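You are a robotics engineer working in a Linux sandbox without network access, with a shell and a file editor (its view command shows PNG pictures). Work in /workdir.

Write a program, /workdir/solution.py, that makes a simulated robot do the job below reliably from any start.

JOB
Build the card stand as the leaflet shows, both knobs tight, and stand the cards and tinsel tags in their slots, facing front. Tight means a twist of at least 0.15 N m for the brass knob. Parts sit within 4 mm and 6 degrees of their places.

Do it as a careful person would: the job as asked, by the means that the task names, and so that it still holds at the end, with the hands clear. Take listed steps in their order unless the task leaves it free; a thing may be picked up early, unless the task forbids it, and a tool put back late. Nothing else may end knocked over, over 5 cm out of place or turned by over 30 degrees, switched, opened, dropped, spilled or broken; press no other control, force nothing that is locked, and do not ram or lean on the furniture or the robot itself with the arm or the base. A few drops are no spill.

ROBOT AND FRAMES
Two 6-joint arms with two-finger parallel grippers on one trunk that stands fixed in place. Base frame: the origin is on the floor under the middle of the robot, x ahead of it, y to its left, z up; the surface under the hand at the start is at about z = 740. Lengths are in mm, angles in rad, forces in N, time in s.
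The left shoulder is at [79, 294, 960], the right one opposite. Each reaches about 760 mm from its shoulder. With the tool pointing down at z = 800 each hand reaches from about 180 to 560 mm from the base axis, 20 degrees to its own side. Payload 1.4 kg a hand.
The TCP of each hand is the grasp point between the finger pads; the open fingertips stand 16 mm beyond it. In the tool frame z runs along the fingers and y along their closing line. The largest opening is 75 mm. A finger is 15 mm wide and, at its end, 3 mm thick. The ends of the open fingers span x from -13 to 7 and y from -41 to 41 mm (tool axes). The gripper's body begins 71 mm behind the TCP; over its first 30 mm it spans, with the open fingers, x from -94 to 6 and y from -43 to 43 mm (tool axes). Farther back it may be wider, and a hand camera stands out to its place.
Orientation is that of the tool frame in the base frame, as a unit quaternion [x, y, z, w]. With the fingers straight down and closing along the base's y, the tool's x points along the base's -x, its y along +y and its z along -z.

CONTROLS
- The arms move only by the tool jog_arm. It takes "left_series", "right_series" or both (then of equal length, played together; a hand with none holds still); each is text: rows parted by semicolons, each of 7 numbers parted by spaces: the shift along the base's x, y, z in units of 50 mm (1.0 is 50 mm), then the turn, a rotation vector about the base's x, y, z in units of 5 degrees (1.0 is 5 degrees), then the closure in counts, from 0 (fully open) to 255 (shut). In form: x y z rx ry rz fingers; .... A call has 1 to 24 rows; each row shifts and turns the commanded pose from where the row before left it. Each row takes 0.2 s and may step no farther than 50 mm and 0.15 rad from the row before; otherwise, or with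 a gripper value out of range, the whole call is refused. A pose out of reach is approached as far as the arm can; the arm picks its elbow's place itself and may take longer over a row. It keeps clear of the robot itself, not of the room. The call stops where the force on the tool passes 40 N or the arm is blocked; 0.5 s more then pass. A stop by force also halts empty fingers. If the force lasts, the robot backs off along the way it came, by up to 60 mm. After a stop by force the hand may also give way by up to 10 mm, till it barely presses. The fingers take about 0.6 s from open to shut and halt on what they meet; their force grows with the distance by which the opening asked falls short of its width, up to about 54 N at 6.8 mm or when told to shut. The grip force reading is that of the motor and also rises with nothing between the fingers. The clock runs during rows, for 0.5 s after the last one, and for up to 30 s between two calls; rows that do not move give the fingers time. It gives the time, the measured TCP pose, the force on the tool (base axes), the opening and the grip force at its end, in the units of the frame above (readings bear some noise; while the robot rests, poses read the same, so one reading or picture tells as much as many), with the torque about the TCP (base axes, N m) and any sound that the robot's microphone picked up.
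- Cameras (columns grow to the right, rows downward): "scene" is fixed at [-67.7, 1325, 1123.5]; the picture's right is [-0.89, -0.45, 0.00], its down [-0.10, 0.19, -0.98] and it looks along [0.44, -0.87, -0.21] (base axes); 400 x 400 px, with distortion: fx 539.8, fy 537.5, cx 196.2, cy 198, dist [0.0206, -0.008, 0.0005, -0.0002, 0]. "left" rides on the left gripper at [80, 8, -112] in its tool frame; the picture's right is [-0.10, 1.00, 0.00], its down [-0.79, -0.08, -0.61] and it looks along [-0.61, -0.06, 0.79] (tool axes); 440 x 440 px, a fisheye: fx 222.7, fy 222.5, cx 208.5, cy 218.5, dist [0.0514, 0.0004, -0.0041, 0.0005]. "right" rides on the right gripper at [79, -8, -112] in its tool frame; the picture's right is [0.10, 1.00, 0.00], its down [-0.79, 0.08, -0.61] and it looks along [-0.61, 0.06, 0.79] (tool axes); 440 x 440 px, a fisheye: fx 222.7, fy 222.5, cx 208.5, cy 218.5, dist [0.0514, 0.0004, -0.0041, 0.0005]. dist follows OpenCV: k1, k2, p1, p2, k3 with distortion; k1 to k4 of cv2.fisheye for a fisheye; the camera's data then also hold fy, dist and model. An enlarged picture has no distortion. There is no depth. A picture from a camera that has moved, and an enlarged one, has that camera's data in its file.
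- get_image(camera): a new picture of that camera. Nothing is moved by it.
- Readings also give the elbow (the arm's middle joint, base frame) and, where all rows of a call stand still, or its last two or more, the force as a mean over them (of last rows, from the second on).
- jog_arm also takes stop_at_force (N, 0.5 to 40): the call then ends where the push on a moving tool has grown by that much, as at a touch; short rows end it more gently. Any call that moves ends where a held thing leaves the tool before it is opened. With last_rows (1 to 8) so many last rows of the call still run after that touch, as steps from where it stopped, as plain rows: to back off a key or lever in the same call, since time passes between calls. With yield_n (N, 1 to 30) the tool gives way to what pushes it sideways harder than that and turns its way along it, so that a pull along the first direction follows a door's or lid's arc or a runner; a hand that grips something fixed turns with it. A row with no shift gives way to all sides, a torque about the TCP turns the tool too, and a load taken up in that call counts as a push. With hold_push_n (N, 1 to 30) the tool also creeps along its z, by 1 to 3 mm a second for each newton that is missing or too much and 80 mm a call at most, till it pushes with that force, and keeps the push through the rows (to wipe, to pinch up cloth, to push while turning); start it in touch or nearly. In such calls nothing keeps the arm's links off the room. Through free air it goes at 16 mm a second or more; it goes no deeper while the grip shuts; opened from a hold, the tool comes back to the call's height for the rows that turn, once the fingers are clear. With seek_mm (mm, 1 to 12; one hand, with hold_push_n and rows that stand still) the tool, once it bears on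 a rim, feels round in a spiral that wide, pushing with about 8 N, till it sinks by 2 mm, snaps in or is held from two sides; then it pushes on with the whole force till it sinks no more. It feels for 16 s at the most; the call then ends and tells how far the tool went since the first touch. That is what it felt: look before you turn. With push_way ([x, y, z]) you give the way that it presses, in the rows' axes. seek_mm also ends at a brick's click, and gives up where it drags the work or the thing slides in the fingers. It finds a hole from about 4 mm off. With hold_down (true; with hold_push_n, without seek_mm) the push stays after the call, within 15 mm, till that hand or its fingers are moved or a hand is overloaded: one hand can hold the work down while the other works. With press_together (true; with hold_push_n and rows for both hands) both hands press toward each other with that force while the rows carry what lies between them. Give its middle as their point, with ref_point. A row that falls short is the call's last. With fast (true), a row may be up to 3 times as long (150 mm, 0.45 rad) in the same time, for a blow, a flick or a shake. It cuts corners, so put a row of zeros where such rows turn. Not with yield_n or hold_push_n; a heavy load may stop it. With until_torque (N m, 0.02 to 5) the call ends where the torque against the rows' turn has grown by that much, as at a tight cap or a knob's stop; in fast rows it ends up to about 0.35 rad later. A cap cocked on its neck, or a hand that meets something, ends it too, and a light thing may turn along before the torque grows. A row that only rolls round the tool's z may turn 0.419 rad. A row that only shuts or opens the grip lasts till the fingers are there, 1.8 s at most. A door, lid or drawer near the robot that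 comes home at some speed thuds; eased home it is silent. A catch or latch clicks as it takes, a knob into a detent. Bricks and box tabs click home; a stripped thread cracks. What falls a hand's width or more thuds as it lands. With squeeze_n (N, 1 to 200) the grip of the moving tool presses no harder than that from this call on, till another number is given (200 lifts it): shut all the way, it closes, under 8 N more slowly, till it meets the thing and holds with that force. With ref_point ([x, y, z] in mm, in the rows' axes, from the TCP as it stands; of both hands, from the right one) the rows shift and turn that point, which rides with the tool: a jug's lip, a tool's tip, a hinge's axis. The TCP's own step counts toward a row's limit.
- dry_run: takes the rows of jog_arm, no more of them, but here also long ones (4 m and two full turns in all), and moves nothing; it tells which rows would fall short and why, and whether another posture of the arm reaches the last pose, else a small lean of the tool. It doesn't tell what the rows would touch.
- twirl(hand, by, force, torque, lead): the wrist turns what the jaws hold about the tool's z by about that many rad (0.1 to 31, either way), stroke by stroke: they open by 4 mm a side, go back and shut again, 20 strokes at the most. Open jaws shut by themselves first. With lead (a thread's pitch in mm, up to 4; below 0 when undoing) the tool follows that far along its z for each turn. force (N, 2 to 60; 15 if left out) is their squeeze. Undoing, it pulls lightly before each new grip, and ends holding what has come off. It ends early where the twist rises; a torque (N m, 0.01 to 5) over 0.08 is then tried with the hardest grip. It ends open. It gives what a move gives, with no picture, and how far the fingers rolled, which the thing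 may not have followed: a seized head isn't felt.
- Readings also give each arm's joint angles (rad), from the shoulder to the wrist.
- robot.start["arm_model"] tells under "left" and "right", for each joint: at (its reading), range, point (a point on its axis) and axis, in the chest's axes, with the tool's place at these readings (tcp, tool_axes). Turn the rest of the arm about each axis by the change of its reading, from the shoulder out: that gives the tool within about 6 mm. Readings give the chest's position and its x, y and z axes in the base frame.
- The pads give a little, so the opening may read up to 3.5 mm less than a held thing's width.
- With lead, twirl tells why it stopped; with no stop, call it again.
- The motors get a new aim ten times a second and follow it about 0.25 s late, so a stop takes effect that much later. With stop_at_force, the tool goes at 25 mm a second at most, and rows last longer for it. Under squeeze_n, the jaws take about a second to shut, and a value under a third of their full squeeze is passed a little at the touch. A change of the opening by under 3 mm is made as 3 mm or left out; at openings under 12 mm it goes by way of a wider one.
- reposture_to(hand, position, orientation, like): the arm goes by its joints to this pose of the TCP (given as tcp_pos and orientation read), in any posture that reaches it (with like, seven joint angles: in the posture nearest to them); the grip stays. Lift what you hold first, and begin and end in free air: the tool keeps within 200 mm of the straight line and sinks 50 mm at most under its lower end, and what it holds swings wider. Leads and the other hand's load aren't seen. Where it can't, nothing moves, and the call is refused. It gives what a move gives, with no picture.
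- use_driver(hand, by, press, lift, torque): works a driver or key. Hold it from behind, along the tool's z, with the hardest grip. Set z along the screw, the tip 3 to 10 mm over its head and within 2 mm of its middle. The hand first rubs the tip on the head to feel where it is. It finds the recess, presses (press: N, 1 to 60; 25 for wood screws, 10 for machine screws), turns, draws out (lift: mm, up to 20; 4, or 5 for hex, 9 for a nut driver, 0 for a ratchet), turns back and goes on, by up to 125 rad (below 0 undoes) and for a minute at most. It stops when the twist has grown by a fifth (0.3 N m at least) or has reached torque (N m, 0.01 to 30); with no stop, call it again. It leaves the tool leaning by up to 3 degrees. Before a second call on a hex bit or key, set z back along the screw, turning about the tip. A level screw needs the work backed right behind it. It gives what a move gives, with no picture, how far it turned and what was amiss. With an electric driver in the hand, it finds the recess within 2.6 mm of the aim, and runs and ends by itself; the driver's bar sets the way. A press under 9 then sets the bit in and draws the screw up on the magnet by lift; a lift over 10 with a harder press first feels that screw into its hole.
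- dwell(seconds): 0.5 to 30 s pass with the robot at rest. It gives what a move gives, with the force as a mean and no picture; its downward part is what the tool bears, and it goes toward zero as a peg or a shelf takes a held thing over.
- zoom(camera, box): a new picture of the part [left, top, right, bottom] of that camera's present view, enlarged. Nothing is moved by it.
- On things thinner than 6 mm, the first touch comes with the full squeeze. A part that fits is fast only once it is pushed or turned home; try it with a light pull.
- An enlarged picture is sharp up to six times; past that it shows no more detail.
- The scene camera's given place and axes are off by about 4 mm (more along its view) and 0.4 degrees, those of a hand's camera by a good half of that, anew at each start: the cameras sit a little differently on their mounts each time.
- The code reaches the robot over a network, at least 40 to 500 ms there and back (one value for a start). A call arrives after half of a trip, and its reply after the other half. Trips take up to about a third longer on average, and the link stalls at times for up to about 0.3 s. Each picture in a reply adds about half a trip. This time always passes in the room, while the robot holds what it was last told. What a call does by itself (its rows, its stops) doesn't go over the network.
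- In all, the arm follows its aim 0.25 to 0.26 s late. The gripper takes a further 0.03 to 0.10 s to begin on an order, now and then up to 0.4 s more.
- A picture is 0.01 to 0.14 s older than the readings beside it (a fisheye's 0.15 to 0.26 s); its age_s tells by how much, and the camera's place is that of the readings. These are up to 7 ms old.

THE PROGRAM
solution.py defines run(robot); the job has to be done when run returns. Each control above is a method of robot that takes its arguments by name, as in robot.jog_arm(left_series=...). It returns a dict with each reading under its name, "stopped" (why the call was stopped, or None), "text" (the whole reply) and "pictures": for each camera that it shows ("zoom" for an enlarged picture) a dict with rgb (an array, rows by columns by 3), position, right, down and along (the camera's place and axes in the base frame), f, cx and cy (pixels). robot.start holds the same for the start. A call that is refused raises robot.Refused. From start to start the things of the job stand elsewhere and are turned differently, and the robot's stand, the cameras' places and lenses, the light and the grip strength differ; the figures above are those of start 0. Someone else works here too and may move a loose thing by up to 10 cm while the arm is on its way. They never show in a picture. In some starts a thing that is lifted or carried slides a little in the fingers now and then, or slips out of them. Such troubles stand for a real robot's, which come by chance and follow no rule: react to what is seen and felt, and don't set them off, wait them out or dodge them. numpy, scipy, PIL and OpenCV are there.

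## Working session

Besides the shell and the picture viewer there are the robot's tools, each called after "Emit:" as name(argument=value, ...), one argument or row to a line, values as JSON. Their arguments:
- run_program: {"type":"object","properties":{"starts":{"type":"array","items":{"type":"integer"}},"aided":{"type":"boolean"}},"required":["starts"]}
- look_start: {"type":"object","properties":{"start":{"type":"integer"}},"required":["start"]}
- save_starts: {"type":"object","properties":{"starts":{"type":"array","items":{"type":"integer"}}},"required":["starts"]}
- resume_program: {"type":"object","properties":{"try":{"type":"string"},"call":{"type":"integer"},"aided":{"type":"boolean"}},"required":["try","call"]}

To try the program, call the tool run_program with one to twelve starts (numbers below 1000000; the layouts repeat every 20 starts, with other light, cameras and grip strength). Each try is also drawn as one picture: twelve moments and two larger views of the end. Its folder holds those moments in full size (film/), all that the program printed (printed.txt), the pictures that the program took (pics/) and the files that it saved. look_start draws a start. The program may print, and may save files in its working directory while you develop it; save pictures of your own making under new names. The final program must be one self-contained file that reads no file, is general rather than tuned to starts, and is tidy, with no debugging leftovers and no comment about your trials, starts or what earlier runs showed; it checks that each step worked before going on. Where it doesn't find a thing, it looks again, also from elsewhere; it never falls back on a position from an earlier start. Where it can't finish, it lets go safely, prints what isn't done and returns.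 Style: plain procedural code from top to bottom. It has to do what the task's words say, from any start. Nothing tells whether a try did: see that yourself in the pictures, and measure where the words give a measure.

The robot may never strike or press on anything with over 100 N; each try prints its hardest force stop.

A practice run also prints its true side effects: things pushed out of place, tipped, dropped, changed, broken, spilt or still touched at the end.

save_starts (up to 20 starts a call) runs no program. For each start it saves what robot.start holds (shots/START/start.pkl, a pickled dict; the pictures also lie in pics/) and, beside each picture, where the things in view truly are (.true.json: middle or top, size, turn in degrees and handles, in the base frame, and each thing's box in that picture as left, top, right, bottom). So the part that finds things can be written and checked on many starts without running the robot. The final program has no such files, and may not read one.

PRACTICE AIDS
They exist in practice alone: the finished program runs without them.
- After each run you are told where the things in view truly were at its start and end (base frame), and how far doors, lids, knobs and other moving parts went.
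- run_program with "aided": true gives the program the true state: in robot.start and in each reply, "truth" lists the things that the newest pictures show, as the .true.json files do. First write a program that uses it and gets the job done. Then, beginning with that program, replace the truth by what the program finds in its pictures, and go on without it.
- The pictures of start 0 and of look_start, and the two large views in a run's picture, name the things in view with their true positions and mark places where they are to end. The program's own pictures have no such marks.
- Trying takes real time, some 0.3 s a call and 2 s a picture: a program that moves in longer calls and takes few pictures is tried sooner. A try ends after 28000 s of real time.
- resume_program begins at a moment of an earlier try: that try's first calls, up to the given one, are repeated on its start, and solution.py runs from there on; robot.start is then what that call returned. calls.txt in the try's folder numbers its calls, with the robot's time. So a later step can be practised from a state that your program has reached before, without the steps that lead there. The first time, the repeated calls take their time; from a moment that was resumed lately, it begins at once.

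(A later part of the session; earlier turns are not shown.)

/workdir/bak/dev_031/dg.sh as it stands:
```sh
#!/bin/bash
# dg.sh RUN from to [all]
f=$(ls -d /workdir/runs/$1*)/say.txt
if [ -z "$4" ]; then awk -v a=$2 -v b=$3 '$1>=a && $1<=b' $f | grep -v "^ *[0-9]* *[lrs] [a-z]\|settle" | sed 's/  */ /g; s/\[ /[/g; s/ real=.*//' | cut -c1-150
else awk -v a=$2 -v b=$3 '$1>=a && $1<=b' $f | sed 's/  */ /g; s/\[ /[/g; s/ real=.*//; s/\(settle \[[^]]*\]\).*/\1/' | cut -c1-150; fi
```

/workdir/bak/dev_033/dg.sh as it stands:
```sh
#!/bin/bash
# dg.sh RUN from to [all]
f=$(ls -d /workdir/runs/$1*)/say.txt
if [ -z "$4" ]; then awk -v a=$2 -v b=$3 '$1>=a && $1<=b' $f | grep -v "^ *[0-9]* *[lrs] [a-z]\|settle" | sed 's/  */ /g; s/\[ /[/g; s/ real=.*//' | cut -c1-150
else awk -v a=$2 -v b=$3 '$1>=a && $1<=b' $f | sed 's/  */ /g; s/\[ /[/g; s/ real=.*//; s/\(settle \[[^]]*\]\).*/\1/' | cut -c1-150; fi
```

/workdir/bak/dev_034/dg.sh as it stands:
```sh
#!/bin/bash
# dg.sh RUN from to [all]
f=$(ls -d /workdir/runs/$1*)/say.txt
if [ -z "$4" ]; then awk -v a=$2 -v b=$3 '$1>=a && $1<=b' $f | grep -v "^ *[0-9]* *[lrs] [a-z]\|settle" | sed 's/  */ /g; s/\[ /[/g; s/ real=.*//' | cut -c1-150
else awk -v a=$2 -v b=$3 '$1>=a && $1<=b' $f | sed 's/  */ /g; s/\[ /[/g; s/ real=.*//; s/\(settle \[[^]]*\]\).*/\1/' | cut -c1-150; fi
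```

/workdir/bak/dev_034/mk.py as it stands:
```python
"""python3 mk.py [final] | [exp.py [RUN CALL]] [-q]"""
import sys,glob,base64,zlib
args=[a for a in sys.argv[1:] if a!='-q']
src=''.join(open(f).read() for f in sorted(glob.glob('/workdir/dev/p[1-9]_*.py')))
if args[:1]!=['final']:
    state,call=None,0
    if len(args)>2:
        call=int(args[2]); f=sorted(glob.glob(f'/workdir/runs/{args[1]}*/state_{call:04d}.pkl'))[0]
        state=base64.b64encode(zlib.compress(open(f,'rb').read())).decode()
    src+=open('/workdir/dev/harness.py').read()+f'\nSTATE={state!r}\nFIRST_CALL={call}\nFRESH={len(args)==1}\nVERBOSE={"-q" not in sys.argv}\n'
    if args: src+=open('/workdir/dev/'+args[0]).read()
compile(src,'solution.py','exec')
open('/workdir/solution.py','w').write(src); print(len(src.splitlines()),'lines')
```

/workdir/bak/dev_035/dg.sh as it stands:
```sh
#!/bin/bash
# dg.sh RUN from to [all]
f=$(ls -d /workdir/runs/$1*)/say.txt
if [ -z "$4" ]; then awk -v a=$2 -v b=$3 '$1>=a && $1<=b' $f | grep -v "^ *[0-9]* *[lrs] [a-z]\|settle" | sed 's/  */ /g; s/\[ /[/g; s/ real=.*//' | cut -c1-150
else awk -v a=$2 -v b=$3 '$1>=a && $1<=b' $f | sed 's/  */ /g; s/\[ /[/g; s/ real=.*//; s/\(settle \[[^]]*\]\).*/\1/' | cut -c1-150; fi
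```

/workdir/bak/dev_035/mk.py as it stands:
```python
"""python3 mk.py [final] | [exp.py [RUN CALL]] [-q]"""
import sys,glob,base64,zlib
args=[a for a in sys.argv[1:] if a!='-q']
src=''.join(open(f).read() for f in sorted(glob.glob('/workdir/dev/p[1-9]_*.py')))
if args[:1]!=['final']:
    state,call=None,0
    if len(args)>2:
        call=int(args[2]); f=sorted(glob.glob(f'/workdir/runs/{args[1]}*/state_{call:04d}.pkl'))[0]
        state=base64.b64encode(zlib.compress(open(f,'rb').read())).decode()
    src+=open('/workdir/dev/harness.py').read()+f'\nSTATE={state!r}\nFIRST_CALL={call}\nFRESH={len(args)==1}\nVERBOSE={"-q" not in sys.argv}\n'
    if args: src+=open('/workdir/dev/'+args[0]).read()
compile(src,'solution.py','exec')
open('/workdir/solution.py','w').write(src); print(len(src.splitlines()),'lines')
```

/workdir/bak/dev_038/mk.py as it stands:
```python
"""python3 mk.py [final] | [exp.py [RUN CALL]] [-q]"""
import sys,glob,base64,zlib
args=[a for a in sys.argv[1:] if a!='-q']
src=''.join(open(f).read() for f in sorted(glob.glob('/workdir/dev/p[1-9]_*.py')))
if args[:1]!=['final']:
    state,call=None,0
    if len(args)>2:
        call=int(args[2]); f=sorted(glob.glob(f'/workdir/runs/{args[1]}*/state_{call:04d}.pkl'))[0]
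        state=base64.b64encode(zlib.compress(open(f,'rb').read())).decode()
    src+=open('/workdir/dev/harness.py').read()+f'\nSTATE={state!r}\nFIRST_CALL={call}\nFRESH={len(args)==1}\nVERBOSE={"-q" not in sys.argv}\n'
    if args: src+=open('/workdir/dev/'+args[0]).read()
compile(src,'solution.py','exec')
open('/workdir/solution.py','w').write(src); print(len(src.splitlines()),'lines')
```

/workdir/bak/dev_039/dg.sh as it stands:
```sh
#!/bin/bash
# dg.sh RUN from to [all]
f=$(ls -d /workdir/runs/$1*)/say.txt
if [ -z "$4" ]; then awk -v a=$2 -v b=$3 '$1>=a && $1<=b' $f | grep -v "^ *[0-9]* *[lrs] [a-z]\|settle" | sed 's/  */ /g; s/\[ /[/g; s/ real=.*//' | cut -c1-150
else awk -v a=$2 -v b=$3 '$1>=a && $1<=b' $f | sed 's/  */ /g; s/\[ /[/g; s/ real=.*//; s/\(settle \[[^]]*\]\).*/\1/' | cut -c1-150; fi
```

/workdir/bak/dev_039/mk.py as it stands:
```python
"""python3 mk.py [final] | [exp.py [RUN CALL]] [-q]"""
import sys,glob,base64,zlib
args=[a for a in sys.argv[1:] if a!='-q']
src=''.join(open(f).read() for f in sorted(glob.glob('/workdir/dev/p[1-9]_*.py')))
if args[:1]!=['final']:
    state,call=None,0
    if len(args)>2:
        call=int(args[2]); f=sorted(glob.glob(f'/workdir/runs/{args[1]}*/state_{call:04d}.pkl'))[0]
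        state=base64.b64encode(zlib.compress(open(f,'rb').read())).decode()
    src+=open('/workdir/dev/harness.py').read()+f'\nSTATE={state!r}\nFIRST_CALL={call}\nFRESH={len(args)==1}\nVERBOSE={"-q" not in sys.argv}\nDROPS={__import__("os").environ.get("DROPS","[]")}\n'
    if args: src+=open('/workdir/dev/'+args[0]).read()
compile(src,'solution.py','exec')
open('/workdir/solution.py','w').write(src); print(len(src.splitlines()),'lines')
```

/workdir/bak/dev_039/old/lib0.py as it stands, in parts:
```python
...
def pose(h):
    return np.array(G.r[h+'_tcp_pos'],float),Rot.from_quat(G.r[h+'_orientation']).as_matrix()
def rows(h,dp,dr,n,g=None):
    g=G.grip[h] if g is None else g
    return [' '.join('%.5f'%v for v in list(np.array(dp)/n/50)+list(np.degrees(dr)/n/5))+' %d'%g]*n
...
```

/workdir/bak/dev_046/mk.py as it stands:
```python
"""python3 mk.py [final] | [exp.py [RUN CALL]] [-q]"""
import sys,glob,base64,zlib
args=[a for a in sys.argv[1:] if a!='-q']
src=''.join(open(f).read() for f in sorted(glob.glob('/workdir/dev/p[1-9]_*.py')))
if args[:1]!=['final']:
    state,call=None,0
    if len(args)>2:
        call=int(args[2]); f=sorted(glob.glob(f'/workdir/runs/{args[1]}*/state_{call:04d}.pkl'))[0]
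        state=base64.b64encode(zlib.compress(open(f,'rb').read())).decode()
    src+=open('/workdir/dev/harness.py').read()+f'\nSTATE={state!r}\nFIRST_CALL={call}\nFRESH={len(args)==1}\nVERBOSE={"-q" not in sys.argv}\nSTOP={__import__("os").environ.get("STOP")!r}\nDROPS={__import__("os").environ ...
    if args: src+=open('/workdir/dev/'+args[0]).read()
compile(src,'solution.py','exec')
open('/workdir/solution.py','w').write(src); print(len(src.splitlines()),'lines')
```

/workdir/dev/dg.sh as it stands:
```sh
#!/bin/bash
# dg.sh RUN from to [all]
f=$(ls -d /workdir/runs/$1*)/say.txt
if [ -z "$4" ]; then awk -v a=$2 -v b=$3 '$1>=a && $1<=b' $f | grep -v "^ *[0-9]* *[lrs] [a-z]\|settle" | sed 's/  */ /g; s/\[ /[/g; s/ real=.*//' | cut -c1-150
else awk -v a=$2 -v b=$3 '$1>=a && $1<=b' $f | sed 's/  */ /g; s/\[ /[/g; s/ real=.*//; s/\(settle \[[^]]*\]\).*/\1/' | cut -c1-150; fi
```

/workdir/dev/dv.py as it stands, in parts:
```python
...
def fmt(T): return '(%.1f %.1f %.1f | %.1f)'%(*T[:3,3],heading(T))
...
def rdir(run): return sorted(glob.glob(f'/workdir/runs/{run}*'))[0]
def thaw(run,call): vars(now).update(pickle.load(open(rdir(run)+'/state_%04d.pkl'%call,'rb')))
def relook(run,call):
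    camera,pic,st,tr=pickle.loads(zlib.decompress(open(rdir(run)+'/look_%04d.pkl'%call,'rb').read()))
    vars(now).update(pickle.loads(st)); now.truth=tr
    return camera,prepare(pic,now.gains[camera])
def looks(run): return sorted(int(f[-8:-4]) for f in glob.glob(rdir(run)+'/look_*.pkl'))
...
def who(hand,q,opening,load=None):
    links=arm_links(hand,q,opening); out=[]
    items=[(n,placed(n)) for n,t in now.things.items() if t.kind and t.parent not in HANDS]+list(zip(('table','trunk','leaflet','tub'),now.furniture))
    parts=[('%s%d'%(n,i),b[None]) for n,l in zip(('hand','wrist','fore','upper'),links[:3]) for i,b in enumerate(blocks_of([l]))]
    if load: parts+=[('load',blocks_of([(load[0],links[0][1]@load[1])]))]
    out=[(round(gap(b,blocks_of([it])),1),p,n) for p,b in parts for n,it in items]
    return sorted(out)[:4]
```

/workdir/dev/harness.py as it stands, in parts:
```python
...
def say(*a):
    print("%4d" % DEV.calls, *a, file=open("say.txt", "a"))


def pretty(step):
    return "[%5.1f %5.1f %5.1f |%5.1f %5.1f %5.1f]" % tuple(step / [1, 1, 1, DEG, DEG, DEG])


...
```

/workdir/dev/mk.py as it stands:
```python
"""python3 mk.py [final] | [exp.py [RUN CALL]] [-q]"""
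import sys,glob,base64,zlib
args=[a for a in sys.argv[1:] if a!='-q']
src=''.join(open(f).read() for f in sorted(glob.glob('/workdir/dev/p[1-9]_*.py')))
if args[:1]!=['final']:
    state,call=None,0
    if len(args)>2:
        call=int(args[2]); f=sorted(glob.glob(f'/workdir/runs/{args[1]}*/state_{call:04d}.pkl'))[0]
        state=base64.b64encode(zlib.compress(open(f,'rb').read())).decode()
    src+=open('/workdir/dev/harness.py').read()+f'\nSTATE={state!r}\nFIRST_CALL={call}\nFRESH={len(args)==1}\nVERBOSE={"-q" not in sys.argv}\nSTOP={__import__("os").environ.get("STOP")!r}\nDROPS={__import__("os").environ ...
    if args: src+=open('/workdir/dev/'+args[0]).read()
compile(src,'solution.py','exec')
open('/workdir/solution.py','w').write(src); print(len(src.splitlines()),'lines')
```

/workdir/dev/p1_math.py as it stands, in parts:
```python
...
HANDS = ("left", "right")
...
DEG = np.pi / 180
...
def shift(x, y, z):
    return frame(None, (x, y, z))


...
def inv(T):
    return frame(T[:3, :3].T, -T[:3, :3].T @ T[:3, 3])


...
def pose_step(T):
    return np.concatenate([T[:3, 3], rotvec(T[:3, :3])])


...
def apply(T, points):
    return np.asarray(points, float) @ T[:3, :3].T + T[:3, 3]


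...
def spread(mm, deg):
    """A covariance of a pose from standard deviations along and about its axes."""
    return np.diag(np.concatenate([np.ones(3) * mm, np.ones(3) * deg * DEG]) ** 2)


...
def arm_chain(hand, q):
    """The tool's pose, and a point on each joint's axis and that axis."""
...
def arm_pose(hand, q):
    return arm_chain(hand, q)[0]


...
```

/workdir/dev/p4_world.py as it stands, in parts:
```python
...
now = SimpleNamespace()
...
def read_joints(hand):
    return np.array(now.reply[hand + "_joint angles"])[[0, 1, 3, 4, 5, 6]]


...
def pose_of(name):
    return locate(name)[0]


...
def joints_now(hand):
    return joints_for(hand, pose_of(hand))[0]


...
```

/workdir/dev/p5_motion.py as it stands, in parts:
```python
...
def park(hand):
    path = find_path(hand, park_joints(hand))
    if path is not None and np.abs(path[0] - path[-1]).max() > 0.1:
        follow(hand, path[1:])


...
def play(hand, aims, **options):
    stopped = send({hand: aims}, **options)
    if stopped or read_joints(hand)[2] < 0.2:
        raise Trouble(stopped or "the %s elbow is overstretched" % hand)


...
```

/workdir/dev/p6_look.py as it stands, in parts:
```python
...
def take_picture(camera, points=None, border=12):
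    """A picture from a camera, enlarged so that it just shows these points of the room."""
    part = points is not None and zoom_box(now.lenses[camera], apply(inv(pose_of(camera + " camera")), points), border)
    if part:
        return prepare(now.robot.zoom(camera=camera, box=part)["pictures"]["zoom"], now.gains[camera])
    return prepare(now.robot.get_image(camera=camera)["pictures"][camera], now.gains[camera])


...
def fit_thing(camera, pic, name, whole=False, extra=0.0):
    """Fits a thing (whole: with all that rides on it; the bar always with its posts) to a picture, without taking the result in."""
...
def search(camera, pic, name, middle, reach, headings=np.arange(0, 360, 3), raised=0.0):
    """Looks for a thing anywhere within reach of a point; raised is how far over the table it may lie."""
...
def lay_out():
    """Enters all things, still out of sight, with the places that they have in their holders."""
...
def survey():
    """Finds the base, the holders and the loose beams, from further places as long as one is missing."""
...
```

```bash
cd /workdir/dev; ./dg.sh 046_start115 700 760 all | cut -c1-100 | grep -v "settle"; cat > k7.py <<'E'
import re,glob,sys,numpy as np
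for f in sorted(glob.glob('/workdir/runs/%s*/say.txt'%sys.argv[1])):
    on=None; rows={}; gaps={}
    for l in open(f):
        m=re.search(r'== (\w+) (\w+ \d)',l)
        if m: on=m.group(2) if m.group(1)=='tighten' else None
        if on and 'circle' in l:
            v=re.findall(r'-?\d+\.?\d*',l.replace('j6',''))
            v=list(map(float,v))
            if v[8]<30: rows.setdefault(on,[]).append(v[1:9])
        if on and 'gap' in l:
            m=re.search(r"gap (\w).*'m([\d.]+) w\d+', 'm([\d.]+)",l); gaps.setdefault(on,{}).setdefault(m.group(1),[]).append((float(m.group(2)),float(m.group(3))))
    for k,r in rows.items():
        r=np.array(r); d=np.hypot(r[:,1],r[:,2])
        print(f.split('/')[-2][-3:],k,'n%3d'%len(r),'d med %.1f max %.1f'%(np.median(d),d.max()),'z med %.1f max %.1f'%(np.median(r[:,3]),r[:,3].max()),'w min %.1f'%r[:,7].min(),{c:np.median(g,axis=0).round(2).tolist() for c,g in gaps[k].items()})
E
python3 k7.py 046
```

```text
 700 circle 1 [-3.7 0.1 2. ] ang 2.2 j6 0.09 0.3 24.0 
 701 circle -8 [-3.8 1.4 1.8] ang -6.4 j6 0.13 0.39 23.6 
 702 circle -17 [-2.9 2.3 1.5] ang -14.9 j6 0.16 0.36 23.6 
 703 circle -26 [-4.4 2.4 1.5] ang -23.1 j6 0.22 0.46 24.0 
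 704 circle -35 [-4.1 2.2 1.3] ang -32.8 j6 0.16 0.27 24.0 
 705 circle -45 [-4. 2.6 1.8] ang -42.0 j6 0.16 0.28 24.0 
 706 circle -54 [-4.5 2.3 1. ] ang -51.2 j6 0.13 0.27 23.6 
 707 circle -63 [-5.2 2.9 1.4] ang -59.6 j6 0.19 0.45 23.6 
 708 circle -72 [-4.3 2.9 0.7] ang -68.7 j6 0.21 0.47 24.0 
 710 circle 10 [4.2 -1. 5.4] ang 9.3 j6 -0.06 -0.07 41.6 
 711 gap l [-2. 2.7 2.4] -0.2 ['m1.00 w11', 'm0.59 w47'] [1.8]
 712 gap r [0.5 2. 4.5] -0.3 ['m1.00 w13', 'm0.63 w53'] [1.8 5.1]
 716 circle 1 [-4.1 -0.7 0.3] ang 2.3 j6 0.09 0.31 24.0 
 717 circle -8 [-5.1 -0.3 0.5] ang -6.3 j6 0.14 0.36 23.6 
 718 circle -17 [-5.7 -1.2 0.2] ang -15.5 j6 0.13 0.22 23.6 
 719 circle -26 [-6.2 -0.9 0.2] ang -23.6 j6 0.21 0.5 23.6 
 720 circle -35 [-7. -1.5 0.9] ang -33.2 j6 0.16 0.41 24.0 
 721 circle -45 [-8.3 -1.4 1. ] ang -41.9 j6 0.14 0.37 23.6 
 722 circle -54 [-10.1 -0.6 0.2] ang -51.3 j6 0.13 0.33 23.2 
 723 circle -63 [-10.1 0.7 0.4] ang -59.6 j6 0.19 0.4 23.2 
 724 circle -72 [-10. 1.2 0.6] ang -69.0 j6 0.16 0.31 22.8 
 725 STOPPED stopped in row 3 (right hand): the held thing left the tool; the commanded pose is now 
 728 circle 0 [6.9 -2. 10.1] ang -1.4 j6 -0.12 -0.05 44.0 
 729 TROUBLE knob 1 stopped in row 3 (right hand): the held thing left the tool; the commanded pose 
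 729 refind base
 731 r base m0.84 w214.0 c0.61 [1.1 1.7 0.0 | 0.0 -0.0 0.1] 
 731 refind knob 1
 733 r base m0.50 w45.6 c0.50 [3.5 -1.1 -0.3 | 0.1 -0.1 0.0] 
 733 r base m0.50 w45.6 c0.50 [0.4 -0.1 -0.3 | 0.1 -0.0 -0.1] 
 733 r knob 1 m0.92 w21.9 c0.54 [-3.5 -1.5 -2.2 | 0.5 0.1 -1.6] 
 733 == do_step knob 1 t=1505
 733 == tighten knob 1 t=1505
 733 range 5 -85 [0.3 0.7 -0.7]
 735 l bar m0.69 w45.5 c0.89 [-1.7 -1.4 -0.3 | -0.1 0.4 0.2] 
 735 l knob 1 m1.00 w13.4 c0.76 [-0.6 2.1 -2.5 | -0.3 -0.3 0.1] 
 736 r bar m0.86 w52.0 c0.84 [0.7 2.8 2.0 | 0.0 0.0 0.1] 
 736 r knob 1 m1.00 w18.2 c0.50 [1.0 -1.5 0.1 | -0.2 0.6 -0.1] 
 740 circle 5 [0.7 -1.2 1.6] ang 4.3 j6 -0.05 -0.06 40.8 
 741 gap l [-0.9 1.2 0.7] -0.2 ['m1.00 w9', 'm0.79 w37'] [0.4]
 742 gap r [-0.2 -0.1 0.4] -0.3 ['m1.00 w10', 'm0.79 w43'] [0.4 0.3]
 744 circle -18 [-3.8 -0.4 0.7] ang -16.5 j6 0.06 0.14 24.0 
 745 circle -40 [-3.9 1.7 -0.1] ang -38.2 j6 0.11 0.2 24.4 
 747 circle 5 [1.6 -1.6 2.5] ang 4.0 j6 -0.09 -0.07 42.4 
 748 gap l [-1. 1.7 0.7] -0.2 ['m0.94 w9', 'm0.79 w37'] [0.3]
 749 gap r [-0.4 -0.4 0.5] -0.3 ['m1.00 w14', 'm0.73 w42'] [0.3 0.3]
 753 circle -3 [-4.1 0.4 1.3] ang -1.7 j6 0.12 0.3 23.6 
 754 circle -11 [-4.2 1.2 1.1] ang -9.3 j6 0.16 0.36 23.6 
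 755 circle -20 [-3.9 2. 1.2] ang -17.3 j6 0.16 0.39 23.6 
 756 circle -28 [-4.6 2. 1.2] ang -24.9 j6 0.21 0.53 24.0 
 757 circle -36 [-5. 2. 0.7] ang -33.4 j6 0.18 0.49 24.0 
 760 circle 0 [3.7 -1.3 7.3] ang -1.0 j6 -0.08 -0.04 44.0 
108 knob 0 n 26 d med 1.4 max 5.6 z med 1.5 max 7.6 w min 23.8 {'l': [0.96, 0.78], 'r': [0.94, 0.69]}
108 knob 1 n 35 d med 2.5 max 4.8 z med 0.2 max 4.3 w min 23.5 {'l': [0.95, 0.68], 'r': [0.92, 0.64]}
109 knob 0 n 25 d med 2.5 max 3.5 z med -0.1 max 3.3 w min 23.6 {'l': [0.97, 0.76], 'r': [1.0, 0.76]}
109 knob 1 n 34 d med 2.2 max 5.1 z med 1.1 max 5.4 w min 23.6 {'l': [0.96, 0.64], 'r': [0.94, 0.86]}
110 knob 0 n 27 d med 2.5 max 3.6 z med 1.1 max 9.4 w min 23.9 {'l': [0.95, 0.81], 'r': [0.93, 0.65]}
110 knob 1 n 41 d med 1.7 max 3.1 z med 1.3 max 6.0 w min 23.7 {'l': [0.94, 0.79], 'r': [0.94, 0.75]}
111 knob 0 n 24 d med 1.5 max 4.2 z med -0.2 max 2.5 w min 23.6 {'l': [0.96, 0.78], 'r': [0.99, 0.74]}
111 knob 1 n 27 d med 3.7 max 5.9 z med 0.8 max 5.1 w min 23.9 {'l': [0.97, 0.81], 'r': [1.0, 0.74]}
112 knob 0 n 26 d med 1.8 max 3.4 z med 0.1 max 4.0 w min 23.6 {'l': [0.96, 0.84], 'r': [0.96, 0.7]}
112 knob 1 n 52 d med 5.8 max 13.1 z med 0.5 max 6.4 w min 14.6 {'l': [0.93, 0.71], 'r': [0.29, 0.54]}
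113 knob 0 n 27 d med 0.9 max 4.5 z med 0.9 max 3.8 w min 23.7 {'l': [0.97, 0.82], 'r': [0.97, 0.74]}
113 knob 1 n 26 d med 3.8 max 5.2 z med 0.0 max 2.1 w min 23.7 {'l': [0.94, 0.68], 'r': [0.93, 0.92]}
114 knob 0 n 44 d med 3.7 max 5.6 z med -0.3 max 5.2 w min 23.9 {'l': [0.96, 0.7], 'r': [0.94, 0.86]}
114 knob 1 n 29 d med 3.0 max 5.2 z med 0.7 max 8.3 w min 23.7 {'l': [0.95, 0.78], 'r': [0.98, 0.8]}
115 knob 0 n 37 d med 2.3 max 4.3 z med 0.4 max 2.1 w min 23.6 {'l': [0.97, 0.81], 'r': [0.97, 0.71]}
115 knob 1 n 68 d med 5.0 max 10.1 z med 0.9 max 9.3 w min 22.8 {'l': [0.94, 0.62], 'r': [0.99, 0.65]}
116 knob 0 n 23 d med 2.0 max 3.1 z med 0.3 max 2.0 w min 23.8 {'l': [0.98, 0.76], 'r': [0.98, 0.7]}
116 knob 1 n 37 d med 2.4 max 4.1 z med 1.4 max 3.4 w min 23.8 {'l': [0.93, 0.79], 'r': [0.97, 0.76]}
117 knob 0 n 34 d med 4.7 max 5.7 z med 0.0 max 3.9 w min 23.5 {'l': [0.96, 0.69], 'r': [0.89, 0.87]}
117 knob 1 n 31 d med 3.5 max 5.2 z med 1.7 max 6.0 w min 23.8 {'l': [0.92, 0.77], 'r': [1.0, 0.82]}
118 knob 0 n 25 d med 1.8 max 3.3 z med 0.6 max 2.5 w min 23.5 {'l': [0.97, 0.87], 'r': [0.97, 0.79]}
118 knob 1 n 38 d med 1.8 max 3.4 z med 0.8 max 4.4 w min 23.8 {'l': [0.96, 0.73], 'r': [0.91, 0.87]}
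119 knob 0 n 25 d med 2.1 max 3.8 z med 0.0 max 1.4 w min 23.7 {'l': [0.97, 0.81], 'r': [0.98, 0.76]}
119 knob 1 n 21 d med 3.0 max 4.3 z med 0.0 max 1.4 w min 23.7 {'l': [0.97, 0.74], 'r': [0.99, 0.88]}
```

```bash
cd /workdir/dev; cat dv.py | head -60; cat j2.py
```

```text
import glob,pickle,time,json,sys
for _f in sorted(glob.glob('/workdir/dev/p[1-9]_*.py')): exec(compile(open(_f).read(),_f,'exec'))
from PIL import Image
np.set_printoptions(precision=2,suppress=True,linewidth=170)
def load(run,f='log.pkl'): return pickle.load(open(sorted(glob.glob(f'/workdir/runs/{run}*/{f}'))[0],'rb'))
def overlay(pic,scene,groups,up,k=2):
    im=cv2.resize(pic['rgb'],None,fx=k,fy=k,interpolation=cv2.INTER_CUBIC)
    for w in groups:
        f=edge_samples(pic,scene,w,up,spread(.01,.01))
        if not f: continue
        tot,_=edge_match(f,np.zeros(len(f['uv'])),0.8)
        for uv,t in zip(f['uv'],tot):
            cv2.circle(im,tuple(np.round(((uv+.5)*k-.5)*8).astype(int)),7,(0,255,0) if t>.08 else (255,0,255),-1,cv2.LINE_AA,3)
    return im
def sheet(ims,cols,path='/workdir/pics/a.png',rot=True):
    h=max(i.shape[0] for i in ims); w=max(i.shape[1] for i in ims)
    W=np.zeros((h*((len(ims)+cols-1)//cols),w*cols,3),np.uint8)
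    for n,i in enumerate(ims): W[n//cols*h:n//cols*h+i.shape[0],n%cols*w:n%cols*w+i.shape[1]]=i[::-1,::-1] if rot else i
    Image.fromarray(W).save(path)
def ray(pic,C,u,v,rot=True):
    if rot: u,v=439-u,439-v
    x=(u+.5-pic['cx'])/pic['f']; y=(v+.5-pic['cy'])/pic.get('fy',pic['f'])
    if pic.get('model')=='fisheye':
        r=np.hypot(x,y); t=r; k=pic['dist']
        for _ in range(9): t=r/(1+k[0]*t**2+k[1]*t**4+k[2]*t**6+k[3]*t**8)
        x,y=x/r*np.tan(t),y/r*np.tan(t)
    W=inv(C); return W[:3,3],W[:3,:3]@unit(np.array([x,y,1]))
def onplane(r,ax,val): o,d=r; return (o+d*(val-o[ax])/d[ax]).round(1)
def truth(s):
    seen={}
    for c in ['scene','left','right']:
        for t in json.load(open(f'/workdir/shots/{s%20}/pics/000_{c}.true.json'))['things']: seen[(t['name'],tuple(t['centre']))]=t
    T=list(seen.values()); g=lambda n:sorted([t for t in T if t['name']==n],key=lambda t:t['centre'][0])
    b=g('stand base')[0]; sd=g('stepped side')[0]; po=g('post')
    o=dict(base=shift(*b['centre'][:2],740)@turn_z(b['yaw']+90),rack=shift(*sd['centre'][:2],740)@turn_z(sd['yaw']+90))
    a,c=np.array(po[0]['centre']),np.array(po[1]['centre']); m=(a+c)/2
    o['post tray']=shift(m[0],m[1],740)@turn_z(np.arctan2(*(c-a)[1::-1])/DEG); o['all']=T
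    for n,k in(('red rail',)*2,('green rail',)*2,('blue rail',)*2,('top bar','bar')):
        t=g(n)[0]; o[k]=shift(*t['centre'])@turn_z(t['yaw']-90)@shift(0,0,-10 if k=='bar' else -13)
    return o
def fmt(T): return '(%.1f %.1f %.1f | %.1f)'%(*T[:3,3],heading(T))
import zlib
def say(*a): print(*a)
def pretty(step): return "[%5.1f %5.1f %5.1f |%5.1f %5.1f %5.1f]" % tuple(step / [1, 1, 1, DEG, DEG, DEG])
def rdir(run): return sorted(glob.glob(f'/workdir/runs/{run}*'))[0]
def thaw(run,call): vars(now).update(pickle.load(open(rdir(run)+'/state_%04d.pkl'%call,'rb')))
def relook(run,call):
    camera,pic,st,tr=pickle.loads(zlib.decompress(open(rdir(run)+'/look_%04d.pkl'%call,'rb').read()))
    vars(now).update(pickle.loads(st)); now.truth=tr
    return camera,prepare(pic,now.gains[camera])
def looks(run): return sorted(int(f[-8:-4]) for f in glob.glob(rdir(run)+'/look_*.pkl'))
def drawn(camera,pic,names,k=1.5):
    all_names,scene,up=view_from(pose_of(camera+' camera'))
    im=overlay(pic,scene,[[all_names.index(n)] for n in names],up,k)
    return im if camera=='scene' else im[::-1,::-1].copy()
def who(hand,q,opening,load=None):
    links=arm_links(hand,q,opening); out=[]
    items=[(n,placed(n)) for n,t in now.things.items() if t.kind and t.parent not in HANDS]+list(zip(('table','trunk','leaflet','tub'),now.furniture))
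    parts=[('%s%d'%(n,i),b[None]) for n,l in zip(('hand','wrist','fore','upper'),links[:3]) for i,b in enumerate(blocks_of([l]))]
    if load: parts+=[('load',blocks_of([(load[0],links[0][1]@load[1])]))]
exec(open('/workdir/dev/dv.py').read())
run=sys.argv[1]; last=None
for c in [c for c in looks(run) if int(sys.argv[2])<=c<=int(sys.argv[3])]:
    cam,pic=relook(run,c)
    row=np.r_[pose_of('base')[:2,3],pose_of('bar')[:2,3]]
    if last is None or np.abs(row-last).max()>2.5:
        e=now.arms['right'].error
        print(c,cam[0],'base',fmt(pose_of('base')),'bar',pose_of('bar')[:2,3].round(0),'q',read_joints('right').round(1),'e',(e[:6]/DEG).round(1),e[12:15].round(0))
        last=row
```

```bash
cd /workdir/dev; cat > k8.py <<'E'
exec(open('/workdir/dev/dv.py').read())
run=sys.argv[1]; ref=None
def torques(hand,q):
    T, points, axes = arm_chain(hand, q)
    middles = [points[0], (points[1] + points[2]) / 2, (points[2] + points[3]) / 2, (points[3] + points[4]) / 2, points[4], apply(T, (-44, 0, -115))]
    mass = np.array([0, 1.4, 1.0, 0.45, 0.4, 0.7])
    return np.array([np.cross(mass[j:] @ (middles[j:] - points[j]), (0, 0, -0.00981)) @ axes[j] for j in range(6)])
relook(run,int(sys.argv[4])); err={h:now.arms[h].error.copy() for h in HANDS}; mount=now.things['right camera'].pose.copy(); B=pose_of('base')
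for h in HANDS: err[h][-6:]=0
for c in [c for c in looks(run) if int(sys.argv[2])<=c<=int(sys.argv[3])]:
    cam,pic=relook(run,c)
    if cam!='right': continue
    best=None; t=now.things['bar']; rest=t.pose.copy()
    for dx,dy in ((0,0),(10,-7),(-10,7),(7,10),(-7,-10)):
        t.pose=rest@shift(dx,dy,0); f=fit_thing(cam,pic,'bar',whole=True,extra=spread(4,1))
        if best is None or f.merit>best[0].merit: best=f,inv(pose_of('right camera'))@f.pose
    t.pose=rest; f,rel=best
    now.arms['right'].error=err['right'].copy(); now.things['right camera'].pose=mount
    P=inv(B)@pose_of('right camera')@rel; K=P@shift(0,-148,30)
    q=read_joints('right')
    print(c,'m%.2f w%3.0f'%(f.matched,f.weight),(K[:3,3]-(65,-148,226)).round(0),(pose_step(P)[3:]/DEG).round(1),'q',q.round(2),'tq',torques('right',q)[3:].round(2))
E
python3 k8.py 046_start112 470 760 284 2>&1 | head -50
```

```text
Traceback (most recent call last):
  File "/workdir/dev/k8.py", line 8, in <module>
    relook(run,int(sys.argv[4])); err={h:now.arms[h].error.copy() for h in HANDS}; mount=now.things['right camera'].pose.copy(); B=pose_of('base')
    ~~~~~~^^^^^^^^^^^^^^^^^^^^^^
  File "<string>", line 48, in relook
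FileNotFoundError: [Errno 2] No such file or directory: '/workdir/runs/046_start112/look_0284.pkl'
```

```bash
cd /workdir/dev; sed -i 's/relook(run,int(sys.argv\[4\]))/thaw(run,int(sys.argv[4]))/' k8.py; python3 k8.py 046_start112 470 740 455 2>&1 | head -50
```

```text
477 m0.76 w 26 [ 24. -16.   8.] [ 0.3 -1.5 -0.6] q [0.44 0.9  0.46 1.41 2.01 1.01] tq [ 0.46 -0.14  0.  ]
480 m0.75 w 37 [ 25. -17.   3.] [ 0.1 -0.8 -1. ] q [0.44 0.91 0.39 1.42 2.01 1.  ] tq [ 0.52 -0.14  0.  ]
484 m0.85 w 71 [6. 2. 0.] [ 0.5 -0.2  0.4] q [ 0.3   0.63  0.96  1.01  1.29 -0.58] tq [ 0.67  0.09 -0.  ]
494 m0.60 w 27 [23. -1.  4.] [0.2 0.5 0.4] q [0.44 0.88 0.46 1.4  1.97 0.92] tq [ 0.49 -0.13  0.  ]
497 m0.51 w 33 [15.  3. 13.] [ 0.1 -0.4 -0.1] q [0.44 0.92 0.37 1.42 1.97 0.92] tq [ 0.54 -0.13  0.  ]
501 m0.86 w 68 [11.  1. -2.] [ 0.7 -0.4  0.2] q [ 0.31  0.67  0.88  1.06  1.3  -0.58] tq [ 0.65  0.09 -0.  ]
509 m0.73 w 32 [ 24. -17.   3.] [ 0.  -1.  -0.6] q [0.42 0.88 0.46 1.38 1.93 0.81] tq [ 0.52 -0.12  0.  ]
512 m0.73 w 33 [ 25. -18.   4.] [ 0.4 -0.7 -0.2] q [0.43 0.9  0.4  1.41 1.93 0.82] tq [ 0.53 -0.12  0.  ]
517 m0.85 w 67 [ 18. -10.  -0.] [ 0.4  0.1 -1. ] q [ 0.3   0.74  0.69  1.19  1.3  -0.58] tq [ 0.65  0.09 -0.  ]
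524 m0.88 w 64 [12. -4. -0.] [ 0.4  0.1 -0.3] q [ 0.31  0.7   0.84  1.08  1.32 -0.56] tq [ 0.65  0.08 -0.  ]
530 m0.84 w 25 [ 19. -12.   8.] [-1.3 -2.5 -1.9] q [0.41 0.88 0.5  1.35 1.97 0.83] tq [ 0.51 -0.13  0.  ]
539 m0.89 w 68 [12. -6. -0.] [ 0.7 -0.1 -0.5] q [ 0.28  0.65  0.8   1.16  1.31 -0.59] tq [ 0.65  0.08 -0.  ]
545 m0.79 w 69 [ 20. -16.   2.] [ 0.3 -0.1 -1.7] q [ 0.27  0.84  0.61  1.28  1.18 -0.93] tq [ 0.5   0.13 -0.  ]
564 m0.82 w 70 [ 20. -14.   1.] [ 0.5 -0.3 -1.7] q [ 0.27  0.84  0.61  1.28  1.18 -0.93] tq [ 0.51  0.13 -0.  ]
581 m0.84 w 69 [ 21. -14.   0.] [ 0.6 -0.2 -1.5] q [ 0.27  0.85  0.59  1.29  1.18 -0.94] tq [ 0.51  0.13 -0.  ]
600 m0.85 w 66 [ 20. -14.   0.] [ 0.5 -0.2 -1.4] q [ 0.27  0.83  0.64  1.26  1.17 -0.93] tq [ 0.5   0.13 -0.  ]
618 m0.82 w 68 [ 21. -14.   1.] [ 0.3 -0.2 -1.6] q [ 0.27  0.84  0.6   1.29  1.18 -0.94] tq [ 0.51  0.13 -0.  ]
637 m0.79 w 66 [ 20. -12.  -1.] [ 1.  -0.4 -1.4] q [ 0.27  0.84  0.63  1.26  1.18 -0.93] tq [ 0.51  0.13 -0.  ]
655 m0.79 w 67 [ 21. -13.  -1.] [ 0.7 -0.2 -1.5] q [ 0.27  0.84  0.61  1.28  1.18 -0.93] tq [ 0.51  0.13 -0.  ]
674 m0.76 w 67 [ 20. -16.   1.] [ 1.  -0.3 -1.6] q [ 0.28  0.85  0.61  1.28  1.18 -0.93] tq [ 0.51  0.13 -0.  ]
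694 m0.92 w 20 [ 1. -0. -1.] [ 0.3 -0.2  0.5] q [0.62 0.21 1.87 0.44 1.76 0.22] tq [ 0.75 -0.06 -0.  ]
696 m0.75 w 43 [ 4.  0. -3.] [0.  0.1 0.5] q [ 0.29  0.28  1.28  0.72  1.47 -0.07] tq [0.99 0.02 0.  ]
699 m0.91 w 63 [ 9. -2. -1.] [ 0.6 -0.6 -0.1] q [ 0.28  0.62  0.85  1.15  1.3  -0.58] tq [ 0.64  0.08 -0.  ]
705 m0.87 w 68 [ 18. -13.   0.] [ 0.7 -0.5 -1.1] q [ 0.28  0.82  0.65  1.26  1.18 -0.93] tq [ 0.51  0.13 -0.  ]
716 m0.94 w 29 [4. 3. 1.] [-0.   0.   0.8] q [ 0.42  0.05  2.18  0.26  1.15 -0.47] tq [0.76 0.12 0.  ]
718 m0.72 w 40 [ 5.  1. -0.] [ 0.2 -0.2 -0.1] q [ 0.2   0.01  1.94  0.18  1.14 -0.26] tq [ 1.07  0.08 -0.  ]
721 m0.92 w 65 [ 9. -1. -1.] [ 0.3 -0.3 -0. ] q [ 0.29  0.61  0.86  1.14  1.3  -0.56] tq [ 0.65  0.09 -0.  ]
727 m0.87 w 68 [ 18. -13.   0.] [ 0.4 -0.2 -1.2] q [ 0.28  0.81  0.67  1.25  1.18 -0.93] tq [ 0.51  0.13 -0.  ]
738 m0.89 w 36 [ 2.  3. -1.] [ 0.5 -0.6  0.4] q [ 0.43  0.52  1.28  1.08  1.16 -0.9 ] tq [0.33 0.14 0.  ]
740 m0.88 w 35 [1. 1. 1.] [-0.7 -1.5 -2.2] q [0.52 0.36 1.24 0.85 2.06 0.68] tq [ 0.8  -0.13  0.  ]
```

```bash
cd /workdir/dev; sed -i "s/if cam!='right': continue/H=sys.argv[5]\n    if cam!=H: continue/; s/now.arms\['right'\].error=err\['right'\].copy(); now.things\['right camera'\].pose=mount/now.arms[H].error=err[H].copy(); now.things[H+' camera'].pose=mount/; s/pose_of('right camera')/pose_of(H+' camera')/g; s/mount=now.things\['right camera'\]/mount=now.things[sys.argv[5]+' camera']/" k8.py; python3 k8.py 046_start112 470 710 455 left 2>&1 | cut -c1-100| head -24; python3 - <<'E'
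exec(open('/workdir/dev/dv.py').read())
cam,pic=relook('046_start112',705); print(fmt(pose_of('base')),fmt(pose_of('rack')),pose_of('right')[:3,3], now.reply['right_contact_force'], now.reply['right_elbow'], now.reply['left_tcp_pos'])
print(who('right',joints_now('right'),44))
E
ls ../runs/046_start112/film
```

```text
470 m0.81 w 49 [ 1.  2. -1.] [-0.9 -1.3 -0.5] q [ 0.3   0.63  0.98  1.    1.28 -0.58] tq [ 0.66  0.0
476 m0.81 w 53 [ 2. -0. -1.] [-1.2 -0.3 -0.3] q [0.44 0.9  0.46 1.41 2.01 1.01] tq [ 0.46 -0.14  0. 
479 m0.93 w 54 [ 2.  0. -1.] [-1.1 -0.3 -0.3] q [0.44 0.91 0.39 1.42 2.01 1.  ] tq [ 0.52 -0.14  0. 
485 m0.93 w 52 [ 2.  2. -1.] [-1.  -0.3 -0.2] q [ 0.3   0.63  0.96  1.01  1.29 -0.58] tq [ 0.67  0.0
493 m0.89 w 54 [ 3. -2. -2.] [-1.3 -0.  -0.4] q [0.44 0.88 0.46 1.4  1.97 0.92] tq [ 0.49 -0.13  0. 
496 m0.90 w 54 [ 3. -2. -2.] [-1.3 -0.  -0.4] q [0.44 0.92 0.37 1.42 1.97 0.92] tq [ 0.54 -0.13  0. 
502 m0.87 w 52 [ 4. -4. -3.] [-1.4 -0.2 -0.4] q [ 0.31  0.67  0.88  1.06  1.3  -0.58] tq [ 0.65  0.0
508 m0.89 w 53 [ 3. -3. -2.] [-1.3 -0.1 -0.3] q [0.42 0.88 0.46 1.38 1.93 0.81] tq [ 0.52 -0.12  0. 
511 m0.89 w 54 [ 3. -1. -1.] [-1.2 -0.1 -0.2] q [0.43 0.9  0.4  1.41 1.93 0.82] tq [ 0.53 -0.12  0. 
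518 m0.90 w 51 [  3. -10.  -5.] [-0.6 -0.  -0.2] q [ 0.3   0.74  0.69  1.19  1.3  -0.58] tq [ 0.65  
520 m0.74 w 52 [ 4. -1. -0.] [-0.6 -0.3 -0.3] q [ 0.3   0.74  0.68  1.19  1.3  -0.58] tq [ 0.66  0.0
522 m0.97 w 35 [ 7. -4. -0.] [-0.3 -0.8 -1.1] q [ 0.3   0.74  0.68  1.19  1.3  -0.58] tq [ 0.65  0.0
525 m0.93 w 36 [ 12. -10.  -1.] [-0.4 -1.3 -1.4] q [ 0.31  0.7   0.84  1.08  1.32 -0.56] tq [ 0.65  
529 m0.87 w 34 [11. -9.  3.] [-1.1 -1.9 -1.7] q [0.41 0.88 0.5  1.35 1.97 0.83] tq [ 0.51 -0.13  0. 
538 m0.78 w 65 [ 3.  2. -0.] [-0.3 -0.5 -1.1] q [ 0.28  0.65  0.8   1.16  1.31 -0.59] tq [ 0.65  0.0
544 m0.70 w 64 [ 4. -1. -1.] [-0.5  0.1 -0.9] q [ 0.27  0.84  0.61  1.28  1.18 -0.93] tq [ 0.5   0.1
563 m0.72 w 64 [ 4. -3. -2.] [ 0.1  0.4 -0.6] q [ 0.27  0.84  0.61  1.28  1.18 -0.93] tq [ 0.51  0.1
580 m0.71 w 64 [ 4. -3. -2.] [-0.1  0.3 -0.9] q [ 0.27  0.85  0.59  1.29  1.18 -0.94] tq [ 0.51  0.1
599 m0.71 w 64 [ 3. -2. -2.] [ 0.1  0.5 -0.7] q [ 0.27  0.83  0.64  1.26  1.17 -0.93] tq [ 0.5   0.1
617 m0.75 w 64 [ 3. -5. -2.] [-0.   0.5 -0.7] q [ 0.27  0.84  0.6   1.29  1.18 -0.94] tq [ 0.51  0.1
636 m0.69 w 64 [ 5. -9. -2.] [ 0.2  0.5 -0.2] q [ 0.27  0.84  0.63  1.26  1.18 -0.93] tq [ 0.51  0.1
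654 m0.69 w 65 [ 4. -9. -2.] [ 0.2  0.2 -0.3] q [ 0.27  0.84  0.61  1.28  1.18 -0.93] tq [ 0.51  0.1
673 m0.66 w 62 [ 5. -9. -3.] [ 0.1  0.9 -0.4] q [ 0.28  0.85  0.61  1.28  1.18 -0.93] tq [ 0.51  0.1
698 m0.79 w 62 [ 2. -5. -2.] [-0.1  0.2 -0.9] q [ 0.28  0.62  0.85  1.15  1.3  -0.58] tq [ 0.64  0.0
(459.2 20.2 740.6 | 0.0) (286.8 -380.9 740.2 | -3.0) [ 538.76 -141.84  981.03] [-5.3, -1.6, -3.2] [264.0, -241.1, 1139.8] [514.5, 95.0, 1023.5]
[(np.float64(1.8), 'hand7', 'knob 1'), (np.float64(8.4), 'hand7', 'bar'), (np.float64(9.2), 'hand4', 'bar'), (np.float64(9.7), 'hand4', 'knob 1')]
00_0s.png
01_52s.png
02_143s.png
03_226s.png
04_355s.png
05_695s.png
06_864s.png
07_1179s.png
08_1455s.png
09_1790s.png
10_2442s.png
11_2660s.png
```

```bash
cd /workdir/dev; python3 - <<'E'
exec(open('/workdir/dev/dv.py').read())
np.set_printoptions(precision=1)
for r in ['038_start95','046_start115','038_start97','046_start117','038_start98','046_start118','046_start112']:
    c=sorted(glob.glob(rdir(r)+'/state_*.pkl'))
    c=[int(f[-8:-4]) for f in c]; c=min(c,key=lambda k:abs(k-450)); thaw(r,c)
    print(r,c,*[( (now.arms[h].error[:6]/DEG).round(1).tolist(),now.arms[h].error[12:15].round(0).tolist()) for h in HANDS])
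E
sed -n 60,154p p1_math.py
```

```text
038_start95 450 ([0.1, -0.3, 0.3, -1.6, -1.5, 0.6], [1.0, -1.0, 2.0]) ([-0.4, -0.0, 0.1, 0.3, 0.7, -3.6], [1.0, 2.0, -1.0])
046_start115 491 ([0.1, -0.4, 0.4, -1.8, -1.4, 0.5], [0.0, -1.0, 3.0]) ([-0.4, 0.3, 0.2, -0.2, 0.6, -3.7], [-0.0, 0.0, 1.0])
038_start97 447 ([0.3, 0.4, 0.4, 0.2, 0.7, 1.9], [-3.0, -1.0, 5.0]) ([-0.7, 0.6, 0.2, 2.8, -1.2, -1.4], [2.0, -1.0, 0.0])
046_start117 459 ([0.2, 0.6, 0.0, 0.3, 0.4, 1.5], [-1.0, -0.0, 3.0]) ([-0.8, 0.4, 0.2, 2.6, -1.2, -1.5], [3.0, 0.0, 0.0])
038_start98 450 ([-0.4, -0.4, 0.0, 1.0, -1.0, 1.7], [4.0, 0.0, -2.0]) ([-0.2, -0.0, 0.0, -0.0, -0.7, 2.3], [0.0, -3.0, -1.0])
046_start118 463 ([-0.2, -0.2, 0.2, 1.0, -1.0, 1.7], [5.0, -0.0, 1.0]) ([-0.6, -0.1, 0.1, 0.1, -0.7, 2.4], [-1.0, -3.0, -2.0])
046_start112 455 ([1.1, -0.1, -0.3, -0.4, 1.5, 1.5], [-7.0, 1.0, -1.0]) ([-1.0, -0.5, 0.6, 4.9, 0.3, 2.6], [7.0, -1.0, -2.0])
    if cosine < -0.9:
        return Rotation.from_matrix(R).as_rotvec()
    return axis if sine < 1e-9 else axis * np.arctan2(sine, cosine) / sine


def pose_step(T):
    return np.concatenate([T[:3, 3], rotvec(T[:3, :3])])


def adjoint(T):
    """Carries a small step from T's own axes to those of its parent."""
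    R, (x, y, z) = T[:3, :3], T[:3, 3]
    A = np.zeros((6, 6))
    A[:3, :3] = A[3:, 3:] = R
    A[:3, 3:] = np.array([[0, -z, y], [z, 0, -x], [-y, x, 0]]) @ R
    return A


def apply(T, points):
    return np.asarray(points, float) @ T[:3, :3].T + T[:3, 3]


def unit(v):
    return v / np.maximum(np.linalg.norm(v, axis=-1, keepdims=True), 1e-9)


def heading(T):
    return np.arctan2(T[1, 0], T[0, 0]) / DEG


def spread(mm, deg):
    """A covariance of a pose from standard deviations along and about its axes."""
    return np.diag(np.concatenate([np.ones(3) * mm, np.ones(3) * deg * DEG]) ** 2)


# ---------------------------------------------------------------- arm kinematics

SIDE = {"left": 1, "right": -1}
SHOULDER_OUT, UPPER_ARM, FOREARM, WRIST_LINK, TCP_BACK, TCP_ASIDE = 20.2, 263.9, (245.0, 60.1), 71.9, 168.4, 43.9
JOINT_LOW = np.array([-2.58, -1.53, 0.035, -1.535, 0.1, -2.059])
JOINT_HIGH = np.array([3.01, 2.05, 3.05, 1.535, 3.04, 2.059])


def arm_chain(hand, q):
    """The tool's pose, and a point on each joint's axis and that axis."""
    s = SIDE[hand]
    steps = [((60, 300 * s, 960), (0, 0, -s), q[0]),
             ((SHOULDER_OUT, 0, 0), (0, 1, 0), q[1]),
             ((0, 0, UPPER_ARM), (0, 1, 0), q[2]),
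             ((-FOREARM[1], 0, FOREARM[0]), (0, 1, 0), q[3]),
             ((0, 0, WRIST_LINK), (-s, 0, 0), q[4] - np.pi / 2),
             ((0, 0, 0), (0, 0, -s), q[5])]
    R, p, points, axes = np.eye(3), np.zeros(3), [], []
    for offset, axis, angle in steps:
        p = p + R @ offset
        points.append(p)
        axes.append(R @ axis)
        R = R @ rot_of(np.multiply(axis, angle))
    return frame(R, p + R @ (TCP_ASIDE, 0, TCP_BACK)), np.array(points), np.array(axes)


def arm_pose(hand, q):
    return arm_chain(hand, q)[0]


def arm_jacobian(hand, q):
    """The tool's step in its own axes for a turn of each joint."""
    T, points, axes = arm_chain(hand, q)
    return np.vstack([(np.cross(axes, T[:3, 3] - points) @ T[:3, :3]).T, (axes @ T[:3, :3]).T])


def arm_joints(hand, T):
    """Joint angles (elbow up) for a pose of the tool, and the room to the nearest limit in rad."""
    s = SIDE[hand]
    wrist = apply(T, (-TCP_ASIDE, 0, -TCP_BACK)) - (60, 300 * s, 960)
    head = np.arctan2(wrist[1], wrist[0])
    R = rot_of((0, 0, -head)) @ T[:3, :3]
    pitch = np.arctan2(R[0, 2], R[2, 2])
    swing = np.arcsin(np.clip(R[1, 2], -1, 1))
    roll = np.arctan2(R[1, 0], R[1, 1])
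    out = np.hypot(wrist[0], wrist[1]) - SHOULDER_OUT - WRIST_LINK * np.sin(pitch)
    up = wrist[2] - WRIST_LINK * np.cos(pitch)
    fore, far = np.hypot(*FOREARM), np.hypot(out, up)
    bend = np.arccos(np.clip((far ** 2 - UPPER_ARM ** 2 - fore ** 2) / (2 * UPPER_ARM * fore), -1, 0.988))      # never quite straight
    lift = np.arctan2(out, up) - np.arctan2(fore * np.sin(bend), UPPER_ARM + fore * np.cos(bend))
    elbow = bend + np.arctan2(FOREARM[1], FOREARM[0])
    nod = (pitch - lift - elbow + np.pi) % (2 * np.pi) - np.pi
    q = np.array([-s * head, lift, elbow, nod, np.pi / 2 + s * swing, -s * roll])
    room = min(np.min(q - JOINT_LOW), np.min(JOINT_HIGH - q), (UPPER_ARM + fore - far) / 100)
    return q, room


def tool_pose(pos, yaw=0.0, pitch=0.0, toward=0.0):
    """The tool turned by yaw from pointing down, then its fingers swung by pitch toward a heading."""
    return shift(*pos) @ turn_z(toward) @ turn_y(-pitch) @ turn_z(yaw - toward) @ turn_y(180)
```

```bash
cd /workdir/dev; cat > x1.py <<'E'
def experiment():
    lay_out()
    survey()
    park("left")
    for q in [(0.43,0.52,1.28,1.08,1.16,-0.9),(0.3,0.63,0.96,1.01,1.29,-0.58),(0.28,0.62,0.85,1.15,1.3,-0.58),(0.3,0.74,0.69,1.19,1.3,-0.58),(0.27,0.84,0.61,1.28,1.18,-0.93),
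              (0.27,0.84,0.61,1.0,1.18,-0.93),(0.27,0.84,0.61,0.7,1.18,-0.93),(0.27,0.84,0.9,1.0,1.18,-0.93),(0.27,0.55,0.9,1.28,1.18,-0.93),(0.27,0.55,0.61,1.28,1.18,-0.93),
              (0.27,0.84,0.61,1.28,1.18,-0.93),(0.44,0.9,0.46,1.41,2.01,1.01),(0.6,0.84,0.61,1.28,1.18,-0.93),(0.43,0.52,1.28,1.08,1.16,-0.9)]:
        q=np.array(q)
        play("right", [arm_pose("right", v) for v in np.linspace(read_joints("right"), q, 12)[1:]])
        now.robot.dwell(seconds=0.5)
        pic=take_picture("right")
        out=[]
        for name in ("base","rack"):
            t=now.things[name]; rest=t.pose.copy(); best=None
            for dx,dy in ((0,0),(10,-7),(20,-14),(-10,7)):
                t.pose=rest@shift(dx,dy,0); f=fit_thing("right",pic,name,True,spread(4,1))
                if best is None or f.merit>best.merit: best=f
            t.pose=rest
            out.append("%s m%.2f w%3.0f %s"%(name,best.matched,best.weight,pretty(pose_step(inv(rest)@best.pose))))
        say(read_joints("right").round(2).tolist(), *out)
        print(read_joints("right").round(2).tolist(), *out)
E
python3 mk.py x1.py
```

```text
2542 lines
```

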